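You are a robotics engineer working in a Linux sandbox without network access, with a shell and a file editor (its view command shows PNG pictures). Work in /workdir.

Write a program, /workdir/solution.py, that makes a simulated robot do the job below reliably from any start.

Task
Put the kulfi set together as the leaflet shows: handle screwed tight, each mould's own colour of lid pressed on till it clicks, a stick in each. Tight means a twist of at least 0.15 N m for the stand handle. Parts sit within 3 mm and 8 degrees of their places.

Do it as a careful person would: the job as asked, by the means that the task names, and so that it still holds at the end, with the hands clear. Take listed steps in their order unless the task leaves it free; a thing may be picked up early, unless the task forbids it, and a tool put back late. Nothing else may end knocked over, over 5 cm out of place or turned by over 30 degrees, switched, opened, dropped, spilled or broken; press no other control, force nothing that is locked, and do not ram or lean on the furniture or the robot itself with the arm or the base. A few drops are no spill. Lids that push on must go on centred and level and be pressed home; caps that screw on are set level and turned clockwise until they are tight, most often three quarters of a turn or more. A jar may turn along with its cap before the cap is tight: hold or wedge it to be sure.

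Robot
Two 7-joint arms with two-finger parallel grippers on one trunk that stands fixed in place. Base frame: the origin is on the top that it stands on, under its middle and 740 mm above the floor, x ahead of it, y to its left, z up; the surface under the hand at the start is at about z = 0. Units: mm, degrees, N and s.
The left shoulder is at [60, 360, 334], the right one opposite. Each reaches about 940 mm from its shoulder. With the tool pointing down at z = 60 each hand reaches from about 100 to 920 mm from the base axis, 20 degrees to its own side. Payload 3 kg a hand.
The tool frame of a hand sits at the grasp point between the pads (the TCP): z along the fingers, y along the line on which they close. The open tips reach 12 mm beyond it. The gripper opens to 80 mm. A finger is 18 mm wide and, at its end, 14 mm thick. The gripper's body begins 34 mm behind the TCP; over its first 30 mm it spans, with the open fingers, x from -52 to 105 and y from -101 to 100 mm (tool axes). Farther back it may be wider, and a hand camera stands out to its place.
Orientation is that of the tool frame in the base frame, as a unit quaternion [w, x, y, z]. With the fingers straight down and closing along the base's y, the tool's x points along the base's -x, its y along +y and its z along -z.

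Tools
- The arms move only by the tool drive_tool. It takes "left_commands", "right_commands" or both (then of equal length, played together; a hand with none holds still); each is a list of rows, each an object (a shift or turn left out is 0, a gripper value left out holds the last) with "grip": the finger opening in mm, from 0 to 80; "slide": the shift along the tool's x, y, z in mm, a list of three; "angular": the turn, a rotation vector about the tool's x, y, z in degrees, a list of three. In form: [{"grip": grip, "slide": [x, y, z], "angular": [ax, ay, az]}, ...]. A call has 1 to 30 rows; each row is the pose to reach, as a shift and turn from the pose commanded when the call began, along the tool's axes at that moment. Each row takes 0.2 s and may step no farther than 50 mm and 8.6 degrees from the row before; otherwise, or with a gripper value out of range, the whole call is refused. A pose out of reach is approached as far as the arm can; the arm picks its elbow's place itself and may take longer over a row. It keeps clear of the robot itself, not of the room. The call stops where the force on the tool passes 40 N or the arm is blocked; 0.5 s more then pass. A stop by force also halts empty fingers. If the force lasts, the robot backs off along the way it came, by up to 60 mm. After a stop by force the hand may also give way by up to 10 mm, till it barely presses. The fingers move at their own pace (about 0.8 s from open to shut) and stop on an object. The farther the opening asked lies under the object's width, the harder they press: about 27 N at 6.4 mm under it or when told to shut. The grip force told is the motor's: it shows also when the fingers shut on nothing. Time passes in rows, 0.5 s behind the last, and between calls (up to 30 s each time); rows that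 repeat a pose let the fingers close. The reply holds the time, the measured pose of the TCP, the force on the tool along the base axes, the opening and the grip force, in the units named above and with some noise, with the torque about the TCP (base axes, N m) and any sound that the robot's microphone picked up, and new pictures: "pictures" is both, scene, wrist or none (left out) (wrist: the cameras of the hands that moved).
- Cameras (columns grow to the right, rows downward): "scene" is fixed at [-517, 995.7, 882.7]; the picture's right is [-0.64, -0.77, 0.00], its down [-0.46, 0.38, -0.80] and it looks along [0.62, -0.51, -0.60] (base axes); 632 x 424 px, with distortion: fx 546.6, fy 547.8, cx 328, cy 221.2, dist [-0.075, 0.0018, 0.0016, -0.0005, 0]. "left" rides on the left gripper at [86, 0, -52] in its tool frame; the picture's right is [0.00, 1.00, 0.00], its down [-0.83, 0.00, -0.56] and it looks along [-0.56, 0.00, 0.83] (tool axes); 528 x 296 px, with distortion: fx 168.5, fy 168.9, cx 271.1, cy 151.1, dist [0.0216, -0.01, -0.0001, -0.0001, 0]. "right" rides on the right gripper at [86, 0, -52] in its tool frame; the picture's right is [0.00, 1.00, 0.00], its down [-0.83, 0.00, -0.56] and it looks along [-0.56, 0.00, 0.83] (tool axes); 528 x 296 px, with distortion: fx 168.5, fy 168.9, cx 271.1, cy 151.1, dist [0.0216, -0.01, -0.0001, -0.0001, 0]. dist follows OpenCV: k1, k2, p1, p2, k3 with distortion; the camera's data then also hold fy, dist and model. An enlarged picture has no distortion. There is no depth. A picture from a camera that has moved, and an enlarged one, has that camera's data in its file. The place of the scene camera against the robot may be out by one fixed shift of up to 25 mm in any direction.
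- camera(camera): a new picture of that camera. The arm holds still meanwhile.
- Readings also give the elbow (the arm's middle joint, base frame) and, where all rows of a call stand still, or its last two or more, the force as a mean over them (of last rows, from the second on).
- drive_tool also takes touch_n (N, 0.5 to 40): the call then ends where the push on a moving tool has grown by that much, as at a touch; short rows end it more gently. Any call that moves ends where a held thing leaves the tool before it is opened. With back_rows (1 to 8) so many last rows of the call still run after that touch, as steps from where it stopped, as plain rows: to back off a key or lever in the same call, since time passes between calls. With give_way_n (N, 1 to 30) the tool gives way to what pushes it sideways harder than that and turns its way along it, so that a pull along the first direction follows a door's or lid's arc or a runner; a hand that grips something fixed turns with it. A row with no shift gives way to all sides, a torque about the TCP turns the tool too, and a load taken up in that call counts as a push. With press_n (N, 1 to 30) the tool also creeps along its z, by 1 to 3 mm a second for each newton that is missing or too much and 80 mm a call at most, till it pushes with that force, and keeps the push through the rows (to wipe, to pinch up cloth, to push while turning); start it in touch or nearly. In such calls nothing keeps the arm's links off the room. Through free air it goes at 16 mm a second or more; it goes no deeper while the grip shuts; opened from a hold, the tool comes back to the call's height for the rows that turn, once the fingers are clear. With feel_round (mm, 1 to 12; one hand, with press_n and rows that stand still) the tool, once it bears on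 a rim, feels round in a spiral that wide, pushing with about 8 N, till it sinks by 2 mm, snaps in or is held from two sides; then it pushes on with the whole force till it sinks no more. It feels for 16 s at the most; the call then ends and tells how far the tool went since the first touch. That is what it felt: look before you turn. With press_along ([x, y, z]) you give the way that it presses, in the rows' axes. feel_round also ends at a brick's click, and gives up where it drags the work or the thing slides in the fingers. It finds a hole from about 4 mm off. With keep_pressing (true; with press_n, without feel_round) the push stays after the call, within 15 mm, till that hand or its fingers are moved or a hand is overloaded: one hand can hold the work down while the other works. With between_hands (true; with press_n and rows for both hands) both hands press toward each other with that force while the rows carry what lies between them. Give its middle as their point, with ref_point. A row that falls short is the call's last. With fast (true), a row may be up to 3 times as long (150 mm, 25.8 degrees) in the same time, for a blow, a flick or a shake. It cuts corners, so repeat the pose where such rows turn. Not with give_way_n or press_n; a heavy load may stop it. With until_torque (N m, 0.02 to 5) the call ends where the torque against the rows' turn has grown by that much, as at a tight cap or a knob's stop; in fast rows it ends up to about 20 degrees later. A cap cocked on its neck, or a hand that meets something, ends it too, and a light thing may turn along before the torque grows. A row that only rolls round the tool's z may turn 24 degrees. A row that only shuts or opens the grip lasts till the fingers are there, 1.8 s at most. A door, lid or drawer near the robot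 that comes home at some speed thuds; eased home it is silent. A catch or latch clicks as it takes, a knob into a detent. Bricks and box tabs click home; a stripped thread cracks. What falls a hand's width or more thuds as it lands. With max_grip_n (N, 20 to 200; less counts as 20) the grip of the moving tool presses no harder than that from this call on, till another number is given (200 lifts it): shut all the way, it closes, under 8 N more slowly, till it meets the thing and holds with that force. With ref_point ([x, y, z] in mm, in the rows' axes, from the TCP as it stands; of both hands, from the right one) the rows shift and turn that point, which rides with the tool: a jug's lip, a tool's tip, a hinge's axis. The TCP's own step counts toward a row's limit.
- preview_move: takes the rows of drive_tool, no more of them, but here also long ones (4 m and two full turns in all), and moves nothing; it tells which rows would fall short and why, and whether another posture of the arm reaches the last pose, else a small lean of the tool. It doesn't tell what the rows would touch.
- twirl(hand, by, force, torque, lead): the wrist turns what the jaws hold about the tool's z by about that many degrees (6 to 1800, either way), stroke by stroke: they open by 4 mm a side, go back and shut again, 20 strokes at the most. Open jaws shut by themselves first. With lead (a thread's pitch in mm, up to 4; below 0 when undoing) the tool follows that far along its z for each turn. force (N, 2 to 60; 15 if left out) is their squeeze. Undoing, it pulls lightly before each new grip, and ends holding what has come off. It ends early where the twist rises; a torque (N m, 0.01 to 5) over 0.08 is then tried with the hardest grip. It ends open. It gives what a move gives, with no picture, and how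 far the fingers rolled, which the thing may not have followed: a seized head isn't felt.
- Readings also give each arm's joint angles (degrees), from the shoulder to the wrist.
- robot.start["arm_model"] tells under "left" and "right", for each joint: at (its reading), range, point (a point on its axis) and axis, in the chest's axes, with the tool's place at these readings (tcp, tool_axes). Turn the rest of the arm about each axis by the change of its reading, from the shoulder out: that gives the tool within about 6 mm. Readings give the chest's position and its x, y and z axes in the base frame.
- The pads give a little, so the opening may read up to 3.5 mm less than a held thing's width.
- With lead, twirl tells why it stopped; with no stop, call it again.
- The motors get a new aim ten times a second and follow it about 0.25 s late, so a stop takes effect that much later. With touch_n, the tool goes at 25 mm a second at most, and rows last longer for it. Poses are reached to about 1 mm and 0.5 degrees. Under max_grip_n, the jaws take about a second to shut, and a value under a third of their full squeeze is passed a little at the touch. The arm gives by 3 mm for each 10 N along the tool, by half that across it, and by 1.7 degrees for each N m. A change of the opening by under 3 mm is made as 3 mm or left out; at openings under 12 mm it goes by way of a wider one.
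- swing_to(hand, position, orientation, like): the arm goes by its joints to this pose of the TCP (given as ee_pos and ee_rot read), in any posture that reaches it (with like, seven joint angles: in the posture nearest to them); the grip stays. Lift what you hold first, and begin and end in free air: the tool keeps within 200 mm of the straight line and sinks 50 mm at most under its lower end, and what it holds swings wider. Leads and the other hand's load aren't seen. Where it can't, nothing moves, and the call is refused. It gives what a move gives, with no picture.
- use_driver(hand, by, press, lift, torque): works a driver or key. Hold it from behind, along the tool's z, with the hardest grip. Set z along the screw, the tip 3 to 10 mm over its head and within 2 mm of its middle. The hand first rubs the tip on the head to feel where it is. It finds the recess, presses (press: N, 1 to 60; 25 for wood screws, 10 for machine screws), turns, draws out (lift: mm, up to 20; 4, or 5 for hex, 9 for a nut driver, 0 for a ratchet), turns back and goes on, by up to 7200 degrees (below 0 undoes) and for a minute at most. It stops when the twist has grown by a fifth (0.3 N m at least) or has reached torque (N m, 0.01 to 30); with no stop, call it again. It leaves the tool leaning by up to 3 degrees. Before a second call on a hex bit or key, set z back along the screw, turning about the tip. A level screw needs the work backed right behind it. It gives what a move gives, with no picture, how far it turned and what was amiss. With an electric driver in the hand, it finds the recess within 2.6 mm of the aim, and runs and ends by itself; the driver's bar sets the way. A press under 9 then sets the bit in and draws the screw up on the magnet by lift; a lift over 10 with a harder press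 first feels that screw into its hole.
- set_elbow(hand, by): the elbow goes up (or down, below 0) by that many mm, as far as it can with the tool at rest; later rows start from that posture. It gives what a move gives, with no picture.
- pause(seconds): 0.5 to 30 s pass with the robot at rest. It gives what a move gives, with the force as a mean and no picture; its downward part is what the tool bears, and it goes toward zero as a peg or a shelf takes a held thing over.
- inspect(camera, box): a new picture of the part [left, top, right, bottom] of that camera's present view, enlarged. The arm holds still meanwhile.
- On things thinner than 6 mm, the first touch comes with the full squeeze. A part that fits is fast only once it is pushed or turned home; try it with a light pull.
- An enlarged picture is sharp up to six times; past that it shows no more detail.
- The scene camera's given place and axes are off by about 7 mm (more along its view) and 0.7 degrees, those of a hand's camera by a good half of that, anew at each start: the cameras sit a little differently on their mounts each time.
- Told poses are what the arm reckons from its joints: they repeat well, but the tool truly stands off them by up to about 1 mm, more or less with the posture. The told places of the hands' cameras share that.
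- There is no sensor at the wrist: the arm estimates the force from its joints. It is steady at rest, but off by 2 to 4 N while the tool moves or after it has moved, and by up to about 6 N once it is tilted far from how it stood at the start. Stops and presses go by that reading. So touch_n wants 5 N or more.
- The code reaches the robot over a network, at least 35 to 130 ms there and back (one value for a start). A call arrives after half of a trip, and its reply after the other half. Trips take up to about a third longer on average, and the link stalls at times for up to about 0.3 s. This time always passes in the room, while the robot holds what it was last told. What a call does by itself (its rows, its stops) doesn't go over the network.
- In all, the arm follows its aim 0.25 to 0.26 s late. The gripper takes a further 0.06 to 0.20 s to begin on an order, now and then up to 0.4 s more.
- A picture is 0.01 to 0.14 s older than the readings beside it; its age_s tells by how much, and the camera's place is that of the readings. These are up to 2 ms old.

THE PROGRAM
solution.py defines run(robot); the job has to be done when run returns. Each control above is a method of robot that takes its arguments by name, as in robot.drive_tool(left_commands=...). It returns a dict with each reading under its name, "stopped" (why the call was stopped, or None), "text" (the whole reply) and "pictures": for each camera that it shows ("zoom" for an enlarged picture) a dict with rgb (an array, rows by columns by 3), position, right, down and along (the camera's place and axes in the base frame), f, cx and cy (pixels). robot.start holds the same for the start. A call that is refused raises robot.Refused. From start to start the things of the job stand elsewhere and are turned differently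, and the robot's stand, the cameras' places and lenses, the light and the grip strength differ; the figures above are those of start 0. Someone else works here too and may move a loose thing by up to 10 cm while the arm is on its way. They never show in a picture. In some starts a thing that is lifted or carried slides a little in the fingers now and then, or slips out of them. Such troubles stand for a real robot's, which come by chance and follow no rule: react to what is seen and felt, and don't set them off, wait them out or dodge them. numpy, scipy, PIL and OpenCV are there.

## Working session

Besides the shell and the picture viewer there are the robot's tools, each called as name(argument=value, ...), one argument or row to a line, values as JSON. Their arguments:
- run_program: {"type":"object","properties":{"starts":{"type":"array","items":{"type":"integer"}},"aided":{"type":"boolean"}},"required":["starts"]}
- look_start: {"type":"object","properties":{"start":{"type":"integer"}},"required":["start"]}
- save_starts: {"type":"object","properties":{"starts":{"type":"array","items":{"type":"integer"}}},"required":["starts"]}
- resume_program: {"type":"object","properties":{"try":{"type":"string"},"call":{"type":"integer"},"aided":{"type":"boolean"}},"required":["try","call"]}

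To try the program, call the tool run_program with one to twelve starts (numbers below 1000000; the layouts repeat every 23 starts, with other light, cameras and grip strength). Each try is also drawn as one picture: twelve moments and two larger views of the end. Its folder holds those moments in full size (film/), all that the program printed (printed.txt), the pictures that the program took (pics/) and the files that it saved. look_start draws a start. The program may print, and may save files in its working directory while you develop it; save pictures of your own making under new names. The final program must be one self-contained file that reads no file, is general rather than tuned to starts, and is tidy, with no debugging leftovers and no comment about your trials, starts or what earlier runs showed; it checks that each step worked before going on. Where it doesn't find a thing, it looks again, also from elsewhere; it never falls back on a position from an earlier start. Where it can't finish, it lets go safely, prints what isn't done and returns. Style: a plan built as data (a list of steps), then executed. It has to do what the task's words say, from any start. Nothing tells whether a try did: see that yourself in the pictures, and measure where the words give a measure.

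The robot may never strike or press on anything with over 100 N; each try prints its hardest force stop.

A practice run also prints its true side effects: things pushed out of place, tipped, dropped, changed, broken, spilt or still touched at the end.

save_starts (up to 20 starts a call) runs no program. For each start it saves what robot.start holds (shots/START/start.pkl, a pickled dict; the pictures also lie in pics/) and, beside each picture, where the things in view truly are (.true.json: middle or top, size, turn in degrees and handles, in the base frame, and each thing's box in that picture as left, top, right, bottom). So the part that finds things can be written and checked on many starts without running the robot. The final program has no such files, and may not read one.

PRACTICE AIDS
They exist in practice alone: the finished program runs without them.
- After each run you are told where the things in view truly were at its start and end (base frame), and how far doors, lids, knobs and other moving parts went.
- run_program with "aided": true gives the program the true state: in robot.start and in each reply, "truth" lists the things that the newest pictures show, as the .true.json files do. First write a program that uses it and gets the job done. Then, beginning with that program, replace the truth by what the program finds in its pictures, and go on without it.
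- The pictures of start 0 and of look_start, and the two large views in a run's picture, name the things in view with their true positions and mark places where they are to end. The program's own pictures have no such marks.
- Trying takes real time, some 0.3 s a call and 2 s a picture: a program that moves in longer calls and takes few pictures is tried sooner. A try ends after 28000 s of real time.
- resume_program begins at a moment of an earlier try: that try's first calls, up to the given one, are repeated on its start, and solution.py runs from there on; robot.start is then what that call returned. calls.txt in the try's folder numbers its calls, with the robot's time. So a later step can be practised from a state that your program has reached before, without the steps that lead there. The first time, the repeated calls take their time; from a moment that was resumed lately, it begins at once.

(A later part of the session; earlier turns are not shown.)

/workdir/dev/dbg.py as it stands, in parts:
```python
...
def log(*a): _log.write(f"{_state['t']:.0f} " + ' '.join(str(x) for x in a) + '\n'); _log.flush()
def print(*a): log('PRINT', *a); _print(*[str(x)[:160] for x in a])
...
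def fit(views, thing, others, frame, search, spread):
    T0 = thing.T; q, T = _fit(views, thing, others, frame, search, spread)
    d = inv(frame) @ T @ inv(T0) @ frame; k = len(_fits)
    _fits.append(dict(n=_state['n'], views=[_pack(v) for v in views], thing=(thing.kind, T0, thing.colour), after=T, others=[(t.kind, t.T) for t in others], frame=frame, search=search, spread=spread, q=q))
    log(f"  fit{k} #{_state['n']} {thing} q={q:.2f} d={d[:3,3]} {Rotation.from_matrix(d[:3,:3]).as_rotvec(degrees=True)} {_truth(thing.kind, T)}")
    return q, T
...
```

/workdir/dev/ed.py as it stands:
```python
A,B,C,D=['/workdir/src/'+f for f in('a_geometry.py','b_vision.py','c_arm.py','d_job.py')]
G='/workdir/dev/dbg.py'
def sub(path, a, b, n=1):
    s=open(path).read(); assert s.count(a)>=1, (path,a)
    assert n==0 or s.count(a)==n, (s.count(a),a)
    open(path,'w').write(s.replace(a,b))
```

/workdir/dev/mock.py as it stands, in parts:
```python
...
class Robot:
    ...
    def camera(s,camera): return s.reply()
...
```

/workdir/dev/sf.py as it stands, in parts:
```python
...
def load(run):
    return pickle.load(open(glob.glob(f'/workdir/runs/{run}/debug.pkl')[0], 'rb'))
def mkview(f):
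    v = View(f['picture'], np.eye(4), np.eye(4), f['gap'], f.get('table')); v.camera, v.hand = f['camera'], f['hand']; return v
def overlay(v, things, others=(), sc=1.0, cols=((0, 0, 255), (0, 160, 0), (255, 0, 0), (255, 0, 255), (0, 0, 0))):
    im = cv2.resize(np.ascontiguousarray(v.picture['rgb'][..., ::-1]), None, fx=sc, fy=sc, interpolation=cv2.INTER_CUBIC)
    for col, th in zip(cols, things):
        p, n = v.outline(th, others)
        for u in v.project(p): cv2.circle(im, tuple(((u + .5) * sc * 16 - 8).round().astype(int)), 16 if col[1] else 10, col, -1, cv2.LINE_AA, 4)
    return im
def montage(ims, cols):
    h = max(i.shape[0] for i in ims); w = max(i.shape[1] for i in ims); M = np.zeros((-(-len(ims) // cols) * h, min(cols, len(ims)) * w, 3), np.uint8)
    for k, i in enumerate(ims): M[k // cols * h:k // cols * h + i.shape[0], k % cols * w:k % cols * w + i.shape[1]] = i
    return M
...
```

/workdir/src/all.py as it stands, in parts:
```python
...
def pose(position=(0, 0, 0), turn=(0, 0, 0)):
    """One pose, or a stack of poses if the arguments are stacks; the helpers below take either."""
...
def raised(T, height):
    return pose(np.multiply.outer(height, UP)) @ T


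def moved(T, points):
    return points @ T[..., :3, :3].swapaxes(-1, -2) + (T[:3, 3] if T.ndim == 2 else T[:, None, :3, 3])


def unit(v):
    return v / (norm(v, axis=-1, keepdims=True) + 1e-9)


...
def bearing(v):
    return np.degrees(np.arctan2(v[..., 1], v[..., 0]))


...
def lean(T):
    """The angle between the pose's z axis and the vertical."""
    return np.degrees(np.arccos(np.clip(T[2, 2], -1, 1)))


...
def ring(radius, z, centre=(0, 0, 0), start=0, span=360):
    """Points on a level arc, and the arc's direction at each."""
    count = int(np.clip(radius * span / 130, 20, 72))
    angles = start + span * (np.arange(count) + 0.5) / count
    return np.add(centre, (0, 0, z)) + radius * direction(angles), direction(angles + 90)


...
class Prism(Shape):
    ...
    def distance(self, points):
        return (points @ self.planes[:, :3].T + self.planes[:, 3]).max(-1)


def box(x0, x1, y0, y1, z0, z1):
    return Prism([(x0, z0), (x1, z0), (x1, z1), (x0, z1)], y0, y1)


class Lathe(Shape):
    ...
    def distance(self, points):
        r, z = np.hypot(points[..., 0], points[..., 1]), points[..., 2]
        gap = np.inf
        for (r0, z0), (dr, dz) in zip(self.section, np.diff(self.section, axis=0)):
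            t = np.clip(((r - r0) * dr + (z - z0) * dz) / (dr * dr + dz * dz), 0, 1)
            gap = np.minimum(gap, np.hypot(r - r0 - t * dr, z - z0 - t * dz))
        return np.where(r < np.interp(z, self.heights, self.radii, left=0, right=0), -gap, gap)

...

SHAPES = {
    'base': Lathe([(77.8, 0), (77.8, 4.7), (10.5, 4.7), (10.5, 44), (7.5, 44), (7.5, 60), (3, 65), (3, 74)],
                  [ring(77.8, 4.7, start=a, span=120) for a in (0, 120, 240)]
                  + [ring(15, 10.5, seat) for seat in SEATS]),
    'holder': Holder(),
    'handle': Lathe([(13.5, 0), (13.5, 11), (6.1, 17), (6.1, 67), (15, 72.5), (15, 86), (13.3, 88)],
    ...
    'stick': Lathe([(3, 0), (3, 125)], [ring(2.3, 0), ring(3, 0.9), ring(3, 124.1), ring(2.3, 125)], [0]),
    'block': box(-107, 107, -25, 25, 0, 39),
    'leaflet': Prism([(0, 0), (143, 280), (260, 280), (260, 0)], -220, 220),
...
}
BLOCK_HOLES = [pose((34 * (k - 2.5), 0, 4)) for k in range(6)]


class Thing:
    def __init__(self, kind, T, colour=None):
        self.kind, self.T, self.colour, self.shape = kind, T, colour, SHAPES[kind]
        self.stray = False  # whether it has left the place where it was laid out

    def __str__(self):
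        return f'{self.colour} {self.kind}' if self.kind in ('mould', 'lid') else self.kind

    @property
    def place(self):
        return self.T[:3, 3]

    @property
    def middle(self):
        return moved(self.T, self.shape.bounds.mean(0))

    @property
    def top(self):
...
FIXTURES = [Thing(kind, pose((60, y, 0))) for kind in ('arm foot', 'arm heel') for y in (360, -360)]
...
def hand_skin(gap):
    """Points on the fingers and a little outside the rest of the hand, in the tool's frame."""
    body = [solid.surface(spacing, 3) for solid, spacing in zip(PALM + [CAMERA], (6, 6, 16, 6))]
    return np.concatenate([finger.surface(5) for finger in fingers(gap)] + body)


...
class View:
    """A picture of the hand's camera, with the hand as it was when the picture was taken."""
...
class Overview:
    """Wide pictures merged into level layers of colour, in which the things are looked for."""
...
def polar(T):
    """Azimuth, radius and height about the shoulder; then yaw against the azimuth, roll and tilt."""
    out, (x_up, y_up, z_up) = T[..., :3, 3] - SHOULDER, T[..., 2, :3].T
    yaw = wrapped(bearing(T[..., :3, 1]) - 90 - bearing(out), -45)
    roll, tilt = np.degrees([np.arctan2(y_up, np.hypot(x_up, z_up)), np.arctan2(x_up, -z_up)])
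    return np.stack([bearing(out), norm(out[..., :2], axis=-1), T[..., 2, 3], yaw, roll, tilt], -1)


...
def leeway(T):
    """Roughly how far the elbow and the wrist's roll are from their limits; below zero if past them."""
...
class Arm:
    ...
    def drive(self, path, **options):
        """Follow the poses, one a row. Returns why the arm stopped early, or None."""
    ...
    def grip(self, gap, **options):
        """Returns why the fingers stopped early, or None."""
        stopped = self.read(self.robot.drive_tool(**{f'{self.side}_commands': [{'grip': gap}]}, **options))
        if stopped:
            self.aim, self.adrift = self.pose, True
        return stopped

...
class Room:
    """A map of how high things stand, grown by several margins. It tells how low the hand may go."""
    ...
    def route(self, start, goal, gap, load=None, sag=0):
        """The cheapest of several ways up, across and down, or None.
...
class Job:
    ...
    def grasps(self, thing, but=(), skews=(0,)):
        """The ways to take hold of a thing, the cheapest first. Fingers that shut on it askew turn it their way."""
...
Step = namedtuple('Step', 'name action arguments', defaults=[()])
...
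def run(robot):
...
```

resume_program(
  try="025_start11",
  call=708,
  aided=true,
)

```text
start 11: the program ran to its end; ended at 1122 s after 10 calls; force stops 0; side effects: none; picture: runs/027_start11/film.png
truly, at the start (base frame, mm): kulfi stand base middle [356.0, 348.0, 37.0], turned -126.0 degrees; mould holder middle [459.0, 152.0, 11.0], turned -120.0 degrees; kulfi mould middle [412.0, 576.0, 43.0], turned -144.0 degrees; bamboo stick middle [112.0, 219.0, 67.0], turned -147.0 degrees; kulfi mould middle [460.0, 508.0, 43.0], turned -120.0 degrees; bamboo stick middle [84.0, 201.0, 67.0], turned -147.0 degrees; kulfi mould middle [564.0, 529.0, 43.0], turned -129.0 degrees; bamboo stick middle [55.0, 182.0, 67.0], turned -147.0 degrees; kulfi mould middle [710.0, 392.0, 43.0], turned -138.0 degrees; bamboo stick middle [26.0, 164.0, 67.0], turned -147.0 degrees; kulfi mould middle [618.0, 616.0, 43.0], turned -107.0 degrees; bamboo stick middle [-2.0, 146.0, 67.0], turned -147.0 degrees; kulfi mould middle [649.0, 465.0, 43.0], turned -102.0 degrees; bamboo stick middle [-31.0, 127.0, 67.0], turned -147.0 degrees; stand handle middle [490.0, 568.0, 44.0], turned -154.0 degrees; mould lid middle [215.0, 226.0, 10.0], turned -148.0 degrees
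truly, at the end (base frame, mm): kulfi stand base middle [447.0, 338.0, 37.0], turned -125.0 degrees; mould holder middle [447.0, 337.0, 55.0], turned -66.0 degrees; kulfi mould middle [479.0, 383.0, 49.0], turned 126.0 degrees; bamboo stick middle [112.0, 219.0, 67.0], turned -147.0 degrees; kulfi mould middle [423.0, 388.0, 49.0], turned -140.0 degrees; bamboo stick middle [84.0, 201.0, 67.0], turned -147.0 degrees; kulfi mould middle [391.0, 343.0, 49.0], turned 149.0 degrees; bamboo stick middle [55.0, 182.0, 67.0], turned -147.0 degrees; kulfi mould middle [413.0, 293.0, 49.0], turned -120.0 degrees; bamboo stick middle [26.0, 164.0, 67.0], turned -147.0 degrees; kulfi mould middle [469.0, 286.0, 49.0], turned -137.0 degrees; bamboo stick middle [-2.0, 146.0, 67.0], turned -147.0 degrees; kulfi mould middle [502.0, 331.0, 49.0], turned -66.0 degrees; bamboo stick middle [-31.0, 127.0, 67.0], turned -147.0 degrees; stand handle middle [447.0, 338.0, 110.0], turned -155.0 degrees; mould lid middle [413.0, 293.0, 91.0], turned 157.0 degrees
put a stick in lid 1: the arm stopped: fell short
Not done: put a stick in lid 1
```

```bash
cd /workdir; cut -c1-300 runs/027_start11/log.txt | head -150
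```

```text
1105 STEP #2 restore cpu 0
1105 restored ['base', 'holder', 'handle', ('mould', 0), ('mould', 1), ('mould', 2), ('mould', 3), ('mould', 4), ('mould', 5), ('lid', 0), ('lid', 1), ('lid', 2), ('lid', 3), ('lid', 4), ('lid', 5)] ['stick', 'stick', 'stick', 'stick', 'stick', 'stick']
1105 STEP #2 put a stick in lid 1 cpu 0
1105   preview  short: row 13 (row 13: the arm would meet the robot's body; short by 49.0 mm and 9.0 degrees; another posture of the arm reaches the last pose)
1105 path False 43 
 [[  -3.  382.  166.   -0.   -0.   -0.]
 [  -3.  382.  178.   -0.   -0.   -0.]
 [  -3.  382.  184.   -0.   -0.   -0.]
 [  -5.  377.  192.   -1.   -0.    1.]
 [  -7.  365.  209.   -4.   -0.    2.]
 [ -10.  348.  233.   -7.   -0.    4.]
 [ -14.  331.  257.  -10.   -0.    6.]
 [ -17.  315.  282.  -14.   -0.    8.]
 [ -21.  299.  306.  -17.   -0.   10.]
 [ -24.  284.  330.  -21.   -0.   12.]
 [ -28.  270.  355.  -24.   -0.   14.]
 [ -32.  258.  379.  -28.   -0.   16.]
 [ -35.  246.  403.  -31.   -0.   18.]
 [ -39.  236.  428.  -34.   -0.   20.]
 [ -42.  227.  452.  -38.   -0.   22.]
 [ -46.  219.  476.  -41.   -0.   23.]
 [ -50.  212.  501.  -44.   -0.   25.]
 [ -54.  207.  525.  -47.   -0.   27.]
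 [ -61.  201.  549.  -47.    0.   27.]
 [ -68.  199.  574.  -47.    0.   27.]
 [ -76.  201.  598.  -47.    0.   27.]
 [ -83.  206.  622.  -47.    0.   27.]
 [ -90.  214.  647.  -47.    0.   27.]
 [ -97.  224.  671.  -47.    0.   27.]
 [-105.  235.  695.  -47.    0.   27.]
 [-110.  243.  699.  -47.    0.   27.]
 [-112.  247.  699.  -47.    0.   27.]
 [-112.  247.  685.  -47.    0.   27.]
 [-112.  247.  658.  -47.    0.   27.]
 [-112.  247.  617.  -47.    0.   27.]
 [-112.  247.  576.  -47.    0.   27.]
 [-112.  247.  535.  -47.    0.   27.]
 [-112.  247.  495.  -47.    0.   27.]
 [-112.  247.  454.  -47.    0.   27.]
 [-112.  247.  413.  -47.    0.   27.]
 [-112.  247.  372.  -47.    0.   27.]
 [-112.  247.  331.  -47.    0.   27.]
 [-112.  247.  290.  -47.    0.   27.]
 [-112.  247.  250.  -47.    0.   27.]
 [-112.  247.  209.  -47.    0.   27.]
 [-112.  247.  182.  -47.    0.   27.]
 [-112.  247.  168.  -47.    0.   27.]
 [-112.  247.  108.  -47.    0.   27.]]
1105 path True 39 
 [[  -3.  382.  172.   -0.   -0.   -0.]
 [  -3.  382.  196.   -0.   -0.   -0.]
 [  -3.  382.  219.   -0.   -0.   -0.]
 [  -3.  382.  231.   -0.   -0.   -0.]
 [  -5.  376.  238.   -0.   -0.    0.]
 [  -8.  362.  252.   -1.   -0.    1.]
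 [ -12.  340.  272.   -2.   -0.    3.]
 [ -17.  319.  293.   -3.   -0.    5.]
 [ -21.  297.  314.   -4.   -0.    7.]
 [ -27.  276.  336.   -5.   -0.    9.]
 [ -32.  256.  360.   -7.   -0.   11.]
 [ -38.  239.  383.   -8.   -0.   13.]
 [ -43.  225.  407.   -9.   -0.   15.]
 [ -49.  214.  431.  -10.   -0.   17.]
 [ -55.  206.  455.  -11.    0.   18.]
 [ -62.  200.  479.  -11.    0.   18.]
 [ -69.  199.  503.  -11.    0.   18.]
 [ -76.  201.  527.  -11.    0.   18.]
 [ -83.  207.  551.  -11.    0.   18.]
 [ -91.  215.  575.  -11.    0.   18.]
 [ -98.  225.  599.  -11.    0.   18.]
 [-105.  236.  623.  -11.    0.   18.]
 [-110.  243.  634.  -11.    0.   18.]
 [-112.  247.  641.  -11.    0.   18.]
 [-112.  247.  628.  -11.    0.   18.]
 [-112.  247.  601.  -11.    0.   18.]
 [-112.  247.  562.  -11.    0.   18.]
 [-112.  247.  523.  -11.    0.   18.]
 [-112.  247.  483.  -11.    0.   18.]
 [-112.  247.  444.  -11.    0.   18.]
 [-112.  247.  404.  -11.    0.   18.]
 [-112.  247.  365.  -11.    0.   18.]
 [-112.  247.  326.  -11.    0.   18.]
 [-112.  247.  286.  -11.    0.   18.]
 [-112.  247.  247.  -11.    0.   18.]
 [-112.  247.  207.  -11.    0.   18.]
 [-112.  247.  181.  -11.    0.   18.]
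 [-112.  247.  168.  -11.    0.   18.]
 [-112.  247.  108.  -11.    0.   18.]]
1113   text time_s: 1113.3 left_ee_pos: [-21.1, 128.5, 634.7] left_ee_rot: [-0.079, 0.858, 0.489, 0.138] left_force: [0.9, 1.4, -0.4] left_wrist_torque: [-0.24, 0.14, -0.18] left_finger_gap: 80.0 left_grasp_force: 0.1 left_joint angles: [34.3, -51.8, 33.5, 100.9, 12.5, 133.1, -58.0] left_elbow: [-13
1113 drive 38 fell short [-109.  245.  635.  -11.   -0.   18.] wanted [-112.  247.  168.  -11.    0.   18.] [-26.7, -10.4, 32.2, 159.1, 11.2, 30.1, -8.1] [34.3, -51.8, 33.5, 100.9, 12.5, 133.1, -58.0]
1113 PRINT put a stick in lid 1: the arm stopped: fell short
1115 drive 3 None [-109.  245.  635.  -11.   -0.   18.] wanted [-109.  245.  635.  -11.   -0.   18.] [34.2, -51.7, 33.5, 100.9, 12.5, 133.1, -57.9] [34.2, -51.7, 33.5, 100.9, 12.5, 133.1, -57.9]
1115 path True 26 
 [[-109.  245.  635.  -11.   -0.   18.]
 [-107.  242.  633.  -11.   -0.   18.]
 [-102.  236.  625.  -11.   -0.   18.]
 [ -95.  228.  604.  -11.   -0.   18.]
 [ -87.  220.  588.  -11.   -0.   18.]
 [ -80.  213.  573.  -11.   -0.   18.]
 [ -72.  208.  557.  -11.   -0.   18.]
 [ -65.  205.  541.  -11.   -0.   18.]
 [ -58.  203.  525.  -11.   -0.   18.]
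 [ -50.  205.  509.  -11.   -0.   18.]
 [ -43.  208.  493.  -11.   -0.   18.]
 [ -36.  215.  477.  -11.   -0.   18.]
 [ -29.  224.  462.  -10.   -0.   18.]
 [ -23.  234.  447.   -9.   -0.   18.]
 [ -16.  247.  433.   -8.   -0.   17.]
 [ -10.  263.  418.   -7.   -0.   17.]
 [  -4.  280.  403.   -6.   -0.   17.]
 [   2.  299.  388.   -5.   -0.   16.]
 [   9.  320.  373.   -4.   -0.   16.]
 [  14.  340.  359.   -3.   -0.   16.]
 [  20.  361.  345.   -2.   -0.   16.]
 [  25.  381.  332.   -1.   -0.   15.]
 [  28.  394.  324.   -0.   -0.   15.]
 [  30.  400.  320.    0.    0.   15.]
 [  30.  400.  320.    0.    0.   15.]
 [  30.  400.  320.    0.    0.   15.]]
1121 drive 25 None [ 30. 399. 318.   0.   0.  15.] wanted [ 30. 400. 320.   0.   0.  15.] [34.2, -51.7, 33.5, 100.9, 12.5, 133.1, -57.9] [-33.7, -15.5, 3.7, 135.4, 0.9, 75.4, -0.8]
1122   go [ 30 400 320   0   0  15] cost 0.0 rise 0.0 q=[-34 -16   4 135   1  76  -1] e661
1122 PRINT Not done: put a stick in lid 1
```

```bash
cd /workdir && cat > dev/ld.py <<'E'
import sys, pickle; sys.path.insert(0,'/workdir/src')
from all import *
import all as M
np.set_printoptions(precision=1, suppress=True, linewidth=220)
class R: 
    def __init__(s,n): s.start=pickle.load(open(f'/workdir/shots/{n}/start.pkl','rb'))
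def restore(run,k,overview=False):
    job=Job(R(int(run.split('start')[1])%23))
    St = pickle.load(open(f'/workdir/runs/{run}/debug.pkl', 'rb'))['stocks'][k]
    arm = job.arm; arm.mount = St['mount']
    if overview: job.overview = Overview([View(p, arm.mount, arm.in_hand, g) for p, g in St['views']]); arm.table = job.overview.table
    things = [Thing(*t) for t in St['things'][len(FIXTURES):]]
    job.leaflet, job.block, job.stand['base'] = things[:3]
    for t in things[3:]:
        off = t.place - job.stand['base'].place
        if norm(off[:2]) < 65 and t.place[2] > 4.5 and lean(t.T) < 10:
            seat = round(bearing(moved(inv(job.stand['holder'].T), t.place)) / 60) % 6 if 'holder' in job.stand else 0
            job.stand[t.kind if t.kind in ('holder', 'handle') else (t.kind, seat)] = t
        else: job.loose.append(t)
    job.calibrated = True
    return job
E
cat > /tmp/t.py <<'E'
import sys; sys.path.insert(0,'/workdir/dev')
from ld import *
job=restore('025_start11',6)
for th in job.loose:
    W=job.grasps(th); print(th.place, len(W))
    for w in [w for w in W if w.grip.fits][:6]:
        pts=moved(w.T,hand_skin(18)); 
        print('   ',polar(w.T).round(), f'{w.cost:.1f} lee {leeway(w.T):.0f} {leeway(raised(w.T,60)):.0f}', [ (f.kind, round(f.distance(pts).min())) for f in FIXTURES if f.distance(pts).min()<40])
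E
python3 /tmp/t.py
```

```text
[-32.3 130.7   4. ] 28
    [-112.  247.  108.  -47.    0.   27.] 6.0 lee 21 27 [('pole', 14), ('pole bar', 23), ('pole socket', 12)]
    [-112.  247.  108.  -47.    0.   36.] 6.3 lee 51 54 [('pole', 13), ('pole bar', 18), ('pole socket', 9)]
    [-112.  247.  108.  -11.    0.   18.] 6.8 lee 8 16 [('pole', 10), ('pole bar', 28), ('pole socket', 30)]
    [-112.  247.  108.    1.    0.   27.] 7.5 lee 45 51 [('pole', 8), ('pole bar', 31), ('pole socket', 19)]
    [-112.  247.  108.  -35.    0.   27.] 7.7 lee 31 37 [('pole', 7), ('pole bar', 23), ('pole socket', 20)]
    [-112.  247.  108.  -35.    0.   36.] 8.5 lee 63 67 [('pole', 7), ('pole bar', 18), ('pole socket', 16)]
[ -3.8 149.2   4. ] 11
    [-107.  220.  108.  -16.    0.   27.] 9.8 lee 15 22 [('pole', 15), ('pole bar', 33), ('pole socket', 35)]
    [-107.  220.  108.  -16.    0.   36.] 11.4 lee 49 54 [('pole', 14), ('pole bar', 30), ('pole socket', 28)]
    [-107.  220.  108.  -40.    0.   36.] 11.7 lee 32 37 [('pole', 7), ('pole bar', 18), ('pole socket', 29)]
    [-107.  220.  108.  -28.    0.   27.] 11.9 lee 10 16 [('pole', 6), ('pole bar', 27)]
    [-107.  220.  108.  -52.    0.   36.] 12.9 lee 19 23 [('arm heel', 31), ('pole', 21), ('pole bar', 18), ('pole socket', 22)]
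    [-107.  220.  108.  -40.    0.   27.] 13.5 lee 1 8 [('arm heel', 39), ('pole', 7), ('pole bar', 23), ('pole socket', 35)]
[ 24.7 167.7   4. ] 8
    [-100.  195.  108.   49.    0.   54.] 15.6 lee 59 57 [('pole', 5), ('pole bar', 21), ('pole socket', 28)]
    [-100.  195.  108. -131.    0.  -45.] 16.5 lee 29 31 [('pole', 8), ('pole bar', 27), ('pole socket', 30)]
    [-100.  195.  108.  -23.    0.   45.] 16.8 lee 55 57 [('pole', 2), ('pole bar', 32), ('pole socket', 30)]
    [-100.  195.  108. -143.    0.  -54.] 17.1 lee 31 31 [('pole', 11), ('pole bar', 16), ('pole socket', 18)]
    [-100.  195.  108.   37.    0.   36.] 18.5 lee 11 16 [('pole', 29), ('pole socket', 29)]
    [-100.  195.  108. -131.    0.  -54.] 19.0 lee 50 50 [('pole', 5), ('pole bar', 21), ('pole socket', 28)]
[ 53.3 186.3   4. ] 14
    [-92. 174. 108.  29.   0.  45.] 15.8 lee 30 32 [('pole', 31)]
    [-92. 174. 108.  29.   0.  63.] 16.1 lee 92 87 [('pole', 22), ('pole bar', 16)]
    [-92. 174. 108.  41.   0.  63.] 16.3 lee 80 74 [('pole', 39), ('pole bar', 19)]
    [-92. 174. 108.  41.   0.  45.] 17.0 lee 19 21 [('pole', 39), ('pole bar', 38)]
    [-92. 174. 108.  41.   0.  54.] 17.0 lee 50 48 [('pole', 38), ('pole bar', 29)]
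    [ -92.  174.  108. -139.    0.  -54.] 17.1 lee 33 33 [('pole', 39), ('pole bar', 29)]
[ 81.8 204.8   4. ] 9
    [-82. 157. 108.  31.   0.  63.] 16.2 lee 74 69 [('arm foot', 38), ('pole bar', 26)]
    [-82. 157. 108.  19.   0.  54.] 16.7 lee 52 51 [('pole bar', 38)]
    [-82. 157. 108.  31.   0.  54.] 16.9 lee 44 43 [('arm foot', 38), ('pole bar', 37)]
    [-82. 157.  74.  31.   0.  63.] 17.4 lee 83 71 [('arm foot', 38), ('pole bar', 23)]
    [-82. 157. 108.  31.   0.  45.] 18.0 lee 12 15 [('arm foot', 38)]
    [ -82.  157.  108. -149.    0.  -45.] 18.9 lee 12 15 [('arm foot', 38)]
[110.3 223.3   4. ] 38
    [-70. 146. 108.  31.   0.  54.] 10.3 lee 33 32 [('arm foot', 27)]
    [-70. 146. 108.  19.   0.  63.] 11.0 lee 72 67 [('arm foot', 31)]
    [-70. 146. 108.  31.   0.  63.] 11.2 lee 64 59 [('arm foot', 27)]
    [-70. 146. 108.  55.   0.  63.] 11.5 lee 38 31 [('arm foot', 14)]
    [-70. 146.  74.  31.   0.  54.] 11.5 lee 40 31 [('arm foot', 27)]
    [-70. 146.  74.  19.   0.  63.] 12.2 lee 81 69 [('arm foot', 31)]
```

```bash
cd /workdir && cat > solution.py <<'E'
def run(robot):
    r = robot.camera(camera='scene')
    print([(t['name'], t['centre']) for t in r['truth'] if 'holder' in t['name'] or 'block' in t['name']])
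E
python3 - <<'E'
import json,glob
for n in (2,11):
    f=glob.glob(f'/workdir/shots/{n}/**/*scene*.true.json',recursive=True)
    L=json.load(open(f[0])); L=L if isinstance(L,list) else L.get('things',L)
    print(set(t['name'] for t in L)); print([t for t in L if 'stick' in t['name']][:1])
E
```

```text
{'mould holder', 'stand handle', 'kulfi stand base', 'mould lid', 'kulfi mould', 'bamboo stick'}
[{'name': 'bamboo stick', 'centre': [36.0, 169.0, 67.0], 'size': [6.0, 6.0, 125.0], 'yaw': -167.0, 'tilt': 0, 'foot_top_z': [4.0, 129.0], 'box': [354, 301, 359, 324]}]
{'mould holder', 'stand handle', 'kulfi stand base', 'mould lid', 'kulfi mould', 'bamboo stick'}
[{'name': 'bamboo stick', 'centre': [112.0, 219.0, 67.0], 'size': [6.0, 6.0, 125.0], 'yaw': -147.0, 'tilt': 0, 'foot_top_z': [4.0, 129.0], 'box': [370, 261, 373, 286]}]
```

resume_program(
  try="025_start2",
  call=195,
  aided=true,
)

```text
start 2: the program ran to its end; ended at 333 s after 1 calls; force stops 0; side effects: kulfi mould is still touched; picture: runs/028_start2/film.png
truly, at the start (base frame, mm): kulfi stand base middle [288.0, 269.0, 37.0], turned -131.0 degrees; mould holder middle [426.0, 115.0, 11.0], turned -128.0 degrees; kulfi mould middle [481.0, 323.0, 43.0], turned -101.0 degrees; bamboo stick middle [36.0, 169.0, 67.0], turned -167.0 degrees; kulfi mould middle [415.0, 455.0, 43.0], turned -158.0 degrees; bamboo stick middle [3.0, 162.0, 67.0], turned -167.0 degrees; kulfi mould middle [518.0, 468.0, 43.0], turned -151.0 degrees; bamboo stick middle [-30.0, 154.0, 67.0], turned -167.0 degrees; kulfi mould middle [611.0, 420.0, 43.0], turned -143.0 degrees; bamboo stick middle [-63.0, 146.0, 67.0], turned -167.0 degrees; kulfi mould middle [551.0, 386.0, 43.0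], turned -159.0 degrees; bamboo stick middle [-96.0, 139.0, 67.0], turned -167.0 degrees; kulfi mould middle [670.0, 355.0, 43.0], turned -162.0 degrees; bamboo stick middle [-130.0, 131.0, 67.0], turned -167.0 degrees; stand handle middle [459.0, 514.0, 44.0], turned -102.0 degrees; mould lid middle [185.0, 176.0, 10.0], turned -135.0 degrees
truly, at the end (base frame, mm): kulfi stand base middle [416.0, 210.0, 37.0], turned -135.0 degrees; mould holder middle [416.0, 209.0, 55.0], turned -135.0 degrees; kulfi mould middle [481.0, 323.0, 43.0], turned -101.0 degrees; bamboo stick middle [36.0, 169.0, 67.0], turned -167.0 degrees; kulfi mould middle [415.0, 455.0, 43.0], turned -158.0 degrees; bamboo stick middle [3.0, 162.0, 67.0], turned -167.0 degrees; kulfi mould middle [518.0, 468.0, 43.0], turned -151.0 degrees; bamboo stick middle [-30.0, 154.0, 67.0], turned -167.0 degrees; kulfi mould middle [610.0, 421.0, 63.0], turned -143.0 degrees; bamboo stick middle [-63.0, 146.0, 67.0], turned -167.0 degrees; kulfi mould middle [551.0, 386.0, 43.0], turned -159.0 degrees; bamboo stick middle [-96.0, 139.0, 67.0], turned -167.0 degrees; kulfi mould middle [670.0, 355.0, 43.0], turned -162.0 degrees; bamboo stick middle [-130.0, 131.0, 67.0], turned -167.0 degrees; stand handle middle [416.0, 210.0, 110.0], turned -117.0 degrees; mould lid middle [185.0, 176.0, 10.0], turned -135.0 degrees
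[('mould holder', [416.0, 209.0, 55.0])]
```

```bash
cd /workdir && cat > /tmp/sc2.py <<'E'
def SCENARIO(plan):
    def test(job):
        f = pickle.load(open('/workdir/runs/025_start2/debug.pkl', 'rb'))['fits'][25]
        things = [Thing(*t) for t in f['others']]; H = f['views'][0]['hand']; hold = inv(H) @ f['thing'][1]; arm = job.arm
        skin = moved(hold, SHAPES['mould'].skin[:500])
        path = Room(things).route(arm.aim, H, arm.gap, skin, 12)
        for k in range(0, len(path), 2):
            arm.drive(path[k:k + 2]); T = arm.pose
            r = job.robot.camera(camera='scene')
            log(k, T[:3, 3], [t['centre'] for t in r['truth'] if 'holder' in t['name']], [(t.kind, round(t.distance(moved(T, skin)).min()), round(t.distance(moved(T, hand_skin(37))).min())) for t in things if t.kind in ('holder', 'handle')])
    return [Step('test', test)]
E
sed -n '/^_Job_init/,$p' dev/sc_resume.py >> /tmp/sc2.py; dev/build 2 /tmp/sc2.py
```

```text
1687 src/all.py
```

resume_program(
  try="025_start2",
  call=195,
  aided=true,
)

```text
start 2: the program ran to its end; ended at 343 s after 18 calls; force stops 0; side effects: kulfi mould is still touched; picture: runs/029_start2/film.png
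truly, at the start (base frame, mm): kulfi stand base middle [288.0, 269.0, 37.0], turned -131.0 degrees; mould holder middle [426.0, 115.0, 11.0], turned -128.0 degrees; kulfi mould middle [481.0, 323.0, 43.0], turned -101.0 degrees; bamboo stick middle [36.0, 169.0, 67.0], turned -167.0 degrees; kulfi mould middle [415.0, 455.0, 43.0], turned -158.0 degrees; bamboo stick middle [3.0, 162.0, 67.0], turned -167.0 degrees; kulfi mould middle [518.0, 468.0, 43.0], turned -151.0 degrees; bamboo stick middle [-30.0, 154.0, 67.0], turned -167.0 degrees; kulfi mould middle [611.0, 420.0, 43.0], turned -143.0 degrees; bamboo stick middle [-63.0, 146.0, 67.0], turned -167.0 degrees; kulfi mould middle [551.0, 386.0, 43.0], turned -159.0 degrees; bamboo stick middle [-96.0, 139.0, 67.0], turned -167.0 degrees; kulfi mould middle [670.0, 355.0, 43.0], turned -162.0 degrees; bamboo stick middle [-130.0, 131.0, 67.0], turned -167.0 degrees; stand handle middle [459.0, 514.0, 44.0], turned -102.0 degrees; mould lid middle [185.0, 176.0, 10.0], turned -135.0 degrees
truly, at the end (base frame, mm): kulfi stand base middle [402.0, 208.0, 37.0], turned -136.0 degrees; mould holder middle [402.0, 208.0, 55.0], turned -136.0 degrees; kulfi mould middle [481.0, 323.0, 43.0], turned -101.0 degrees; bamboo stick middle [36.0, 169.0, 67.0], turned -167.0 degrees; bamboo stick middle [3.0, 162.0, 67.0], turned -167.0 degrees; kulfi mould middle [518.0, 468.0, 43.0], turned -151.0 degrees; bamboo stick middle [-30.0, 154.0, 67.0], turned -167.0 degrees; kulfi mould middle [375.0, 170.0, 135.0], turned -147.0 degrees; bamboo stick middle [-63.0, 146.0, 67.0], turned -167.0 degrees; kulfi mould middle [551.0, 386.0, 43.0], turned -159.0 degrees; bamboo stick middle [-96.0, 139.0, 67.0], turned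 -167.0 degrees; kulfi mould middle [670.0, 355.0, 43.0], turned -162.0 degrees; bamboo stick middle [-130.0, 131.0, 67.0], turned -167.0 degrees; stand handle middle [402.0, 208.0, 110.0], turned -118.0 degrees; mould lid middle [185.0, 176.0, 10.0], turned -135.0 degrees; mould lid middle [278.0, -19.0, 10.0], turned -105.0 degrees
The kulfi set is put together.
```

```bash
cd /workdir; cut -c1-200 runs/029_start2/log.txt | head -50
```

```text
334 STEP #2 test cpu 0
336 0 [611.8 410.4  91.9] [[416.0, 209.0, 55.0]] [('holder', 176, 102), ('handle', 249, 164)]
337 2 [604.9 343.6  92.2] [[416.0, 209.0, 55.0]] [('holder', 128, 74), ('handle', 201, 121)]
338 4 [578.9 267.8  92.6] [[416.0, 209.0, 55.0]] [('holder', 76, 63), ('handle', 142, 72)]
339 6 [534.4 213.7 115.8] [[416.0, 209.0, 55.0]] [('holder', 22, 54), ('handle', 87, 14)]
340 8 [475.6 181.5 144.9] [[416.0, 209.0, 55.0]] [('holder', 16, 79), ('handle', 32, 21)]
341 10 [409.5 169.6 172.5] [[402.0, 208.0, 55.0]] [('holder', 29, 92), ('handle', 8, 4)]
342 12 [376.1 169.2 171.9] [[402.0, 208.0, 55.0]] [('holder', 39, 96), ('handle', 24, 15)]
343 14 [376.2 169.1 171.8] [[402.0, 208.0, 55.0]] [('holder', 39, 96), ('handle', 24, 15)]
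343 PRINT The kulfi set is put together.
```

```bash
cd /workdir && python3 - <<'E'
import sys; sys.path.insert(0,'/workdir/dev')
from ed import *
sub(A, '''SHAPES = {
    'base':''', '''BLOCK_HOLES = [pose((34 * (k - 2.5), 0, 4)) for k in range(6)]


class Block(Prism):
    """The bar that the sticks stand in."""

    def __init__(self):
        super().__init__([(-107, 0), (107, 0), (107, 39), (-107, 39)], -25, 25)

    def edges(self, eye):
        lines = [ring(3.8, 35, hole[:3, 3]) for hole in BLOCK_HOLES]
        corners = np.array([(-107, -25, 39), (107, -25, 39), (107, 25, 39), (-107, 25, 39)])
        for a, b in zip(corners, np.roll(corners, 1, 0)):
            t = np.linspace(0.03, 0.97, int(norm(b - a) / 4))[:, None]
            lines.append((a + t * (b - a), unit(b - a) + 0 * t))
        return [np.concatenate(column) for column in zip(*lines)]


SHAPES = {
    'base':''')
sub(A, "    'block': box(-107, 107, -25, 25, 0, 39),", "    'block': Block(),")
sub(A, """}
BLOCK_HOLES = [pose((34 * (k - 2.5), 0, 4)) for k in range(6)]
""", "}\n")
E
dev/build 1 >/dev/null
cat > /tmp/t.py <<'E'
import sys; sys.path.insert(0,'/workdir/dev')
from sf import *
ims=[]
for run,c,h,ks in (('025_start2',(-46.7,150.2),13,(152,163,167,176)),):
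    D=load(run)
    for k in ks:
        f=D['fits'][k]; v=mkview(f['views'][0]); b=Thing('block',pose((*c,0),(0,0,h)),'wood')
        q,T=fit([v],b,[Thing('stick',b.T@x) for x in BLOCK_HOLES],pose(b.middle),(4,4,0,0,0,2),(4,4,0.4,0.02,0.02,2))
        print(q,T[:3,3],bearing(T[:3,0]))
        ims.append(overlay(v,[b,Thing('block',T)],[],1.4))
cv2.imwrite('/tmp/a.png',montage(ims,2))
E
python3 /tmp/t.py
```

```text
0.9863796814491874 [-47.7 149.5  -0.5] 12.33688021920558
0.959853911236541 [-47.7 150.2  -0.3] 12.435159085330904
0.9689265643105363 [-47.9 150.1  -0.4] 12.398565398942688
0.9792489878336589 [-47.4 150.8  -0.4] 12.462608042510382
```

View /tmp/a.png

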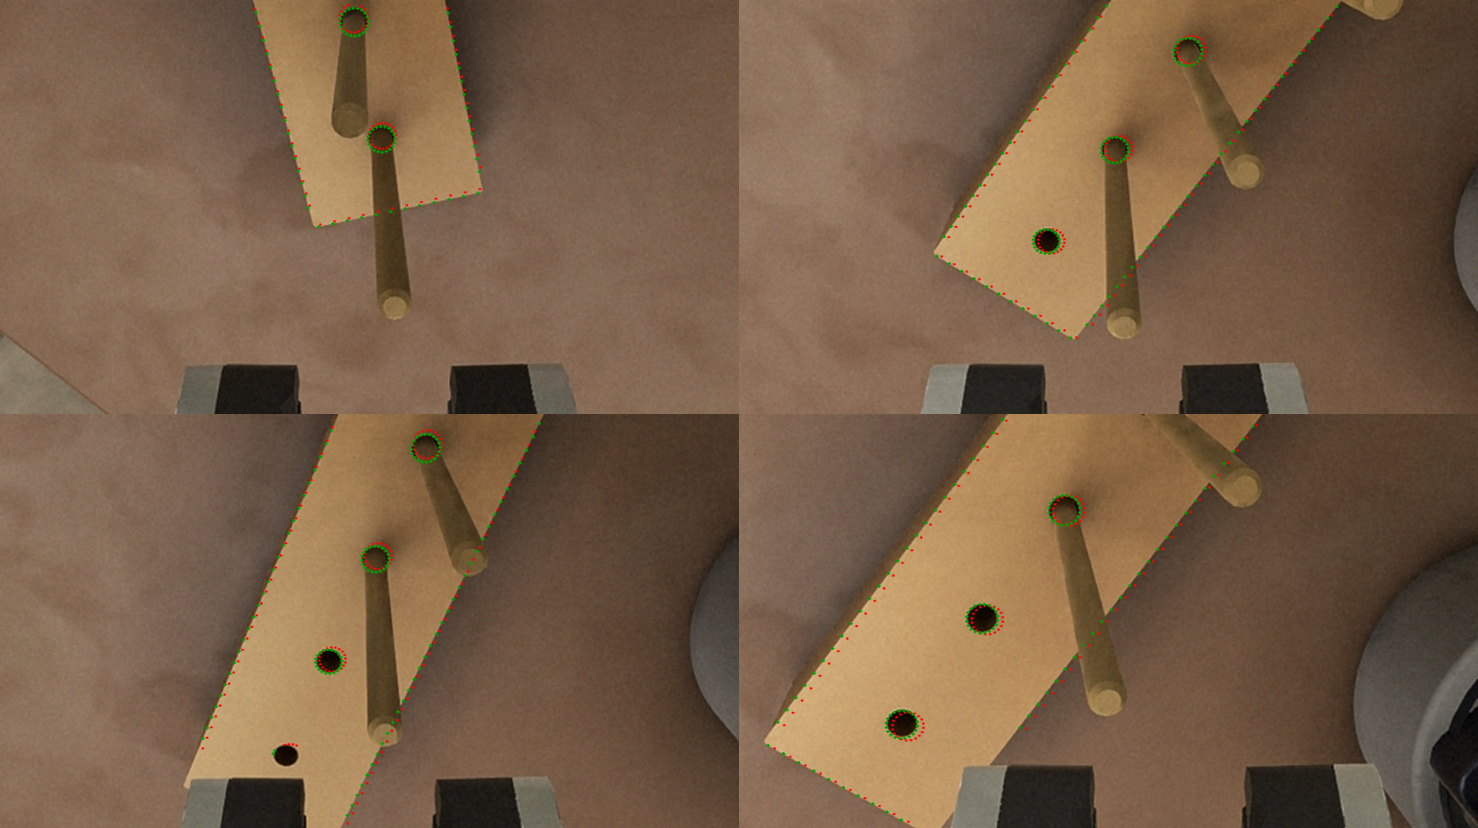

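```bash
cd /workdir && cat > /tmp/t.py <<'E'
import sys; sys.path.insert(0,'/workdir/dev')
from sf import *
ims=[]
for run in ('025_start2','024_start0','024_start9','024_start14'):
    D=load(run)
    for k,f in enumerate(D['fits']):
        if f['thing'][0]!='stick' or f['search'][0] not in (8,10,12) : continue
        oth=[Thing(*t) for t in f['others']]; b=[t for t in oth if t.kind=='block'][0]; b.colour='wood'; st=Thing(*f['thing'])
        if b.distance(st.place)>0: continue
        v=mkview(f['views'][0]); t0=time.time()
        q,T=fit([v],b,[t for t in oth if t is not b],pose(st.place),(12,12,0,0,0,4),(12,12,0.4,0.02,0.02,4))
        sh=T@inv(b.T); b.T=T
        for t in oth:
            if t.kind=='stick': t.T=sh@t.T
        hole=min((T@h for h in BLOCK_HOLES),key=lambda h:norm(h[:3,3]-st.place)); st.T=hole
        q2,T2=fit([v],st,oth,raised(hole,17),(0,0,0,3.5,3.5,0),(0.3,0.3,0.4,2,2,0.01))
        print(run,k,f'{q:.2f} {q2:.2f} old {f["q"]:.2f}',sh[:3,3]*0+moved(sh,st.place)-st.place,f'lean {lean(T2):.1f}',Thing('stick',T2).middle, Thing('stick',f['after']).middle,f'{time.time()-t0:.1f}')
        if q2<0.6 or lean(T2)>1: ims.append(overlay(v,[st,Thing('stick',T2),b],oth,0.95))
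cv2.imwrite('/tmp/a.png',montage(ims,3))
E
python3 /tmp/t.py
```

```text
025_start2 152 0.79 0.77 old 0.81 [ 0.6 -4.  -0.3] lean 0.7 [-131.1  131.3   66.2] [-131.7  131.3   66.5] 0.2
025_start2 163 0.78 0.82 old 0.86 [ 0.4 -3.2 -0.2] lean 0.8 [-97.9 138.6  66.2] [-98.4 138.   66.5] 0.2
025_start2 167 0.82 0.81 old 0.83 [ 0.2 -3.  -0.3] lean 0.9 [-65.  145.9  66.1] [-65.6 145.5  66.5] 0.2
025_start2 199 0.43 0.43 old 0.44 [-3.6 -5.2  0. ] lean 2.2 [-24.4 134.1  66.5] [-22.4 135.7  66.5] 0.2
025_start2 204 0.87 0.77 old 0.35 [ 0.7 -4.1 -0.2] lean 3.6 [  8.8 141.9  66.1] [  5.  142.6  66.5] 0.2
025_start2 212 0.83 0.76 old 0.35 [ 0.7 -4.1 -0.3] lean 3.6 [  8.8 141.9  66.1] [  5.1 156.1  62.4] 0.2
025_start2 220 0.71 0.18 old 0.35 [-6.1 -3.3 -0.4] lean 1.0 [-28.1 135.7  66.1] [ 24.1 121.7  39.4] 0.2
025_start2 245 0.84 0.19 old 0.15 [-10.6  -2.5  -0.5] lean 4.6 [-31.  138.9  65.8] [-52.9 166.8  92.3] 0.2
024_start0 72 0.74 0.76 old 0.79 [ 1.7 -1.9 -0.4] lean 0.9 [81.6 98.1 66.1] [81.6 97.3 66.5] 0.2
024_start0 76 0.82 0.62 old 0.61 [ 3.2 -2.2 -0.2] lean 0.8 [74.8 65.6 66.3] [75.5 65.4 66.5] 0.2
024_start0 80 0.80 0.77 old 0.80 [ 0.9 -1.8 -0.4] lean 0.9 [ 89.5 131.   66.1] [ 89.6 130.2  66.5] 0.2
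024_start0 84 0.82 0.73 old 0.74 [-0.  -1.9 -0.3] lean 0.8 [ 97.5 163.9  66.2] [ 97.5 163.2  66.5] 0.2
024_start0 88 0.81 0.62 old 0.64 [-1.2 -2.1 -0.4] lean 0.6 [105.2 196.8  66.1] [105.4 196.4  66.5] 0.2
024_start0 92 0.74 0.52 old 0.56 [-2.3 -1.8  0.1] lean 0.5 [112.9 230.   66.6] [113.1 229.7  66.5] 0.2
024_start9 101 0.68 0.78 old 0.80 [ 1.   0.6 -0.8] lean 1.5 [182.6  15.8  65.7] [182.7  14.9  66.4] 0.2
024_start9 105 0.74 0.78 old 0.76 [ 1.5  0.4 -0.8] lean 1.2 [174.3 -17.   65.7] [174.4 -17.6  66.4] 0.2
024_start9 109 0.64 0.80 old 0.83 [ 0.3  1.3 -0.6] lean 1.4 [190.6  49.4  65.8] [190.7  48.5  66.4] 0.2
024_start9 113 0.73 0.78 old 0.76 [-0.5  1.2 -0.7] lean 1.2 [198.6  82.4  65.8] [198.8  81.6  66.4] 0.2
024_start9 117 0.79 0.70 old 0.66 [ 2.1  0.3 -0.7] lean 1.2 [166.1 -50.   65.7] [166.2 -50.5  66.4] 0.1
024_start9 121 0.82 0.71 old 0.64 [ 2.9 -0.1 -0.5] lean 0.9 [157.9 -83.   66. ] [157.9 -83.6  66.4] 0.1
024_start14 70 0.81 0.83 old 0.85 [ 1.5 -2.  -0.4] lean 1.5 [108.2 -53.3  66.1] [108.4 -54.4  66.5] 0.2
024_start14 92 0.88 0.76 old 0.79 [ 1.5 -2.5 -0.6] lean 1.2 [106.2 -87.5  65.9] [106.2 -88.3  66.5] 0.2
024_start14 96 0.89 0.77 old 0.77 [ 1.6 -2.5 -0.5] lean 1.2 [ 104.5 -121.5   66. ] [ 104.5 -122.4   66.5] 0.2
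024_start14 100 0.89 0.77 old 0.79 [ 1.3 -2.5 -0.6] lean 1.3 [ 102.5 -155.5   65.9] [ 102.5 -156.4   66.5] 0.2
024_start14 104 0.84 0.86 old 0.81 [ 1.6 -2.5 -0.4] lean 1.2 [ 101.  -189.4   66.1] [ 101.  -190.3   66.5] 0.2
024_start14 108 0.83 0.56 old 0.55 [ 1.4 -2.1 -0.4] lean 1.7 [  99.  -223.3   66.1] [  99.  -224.6   66.5] 0.1
```

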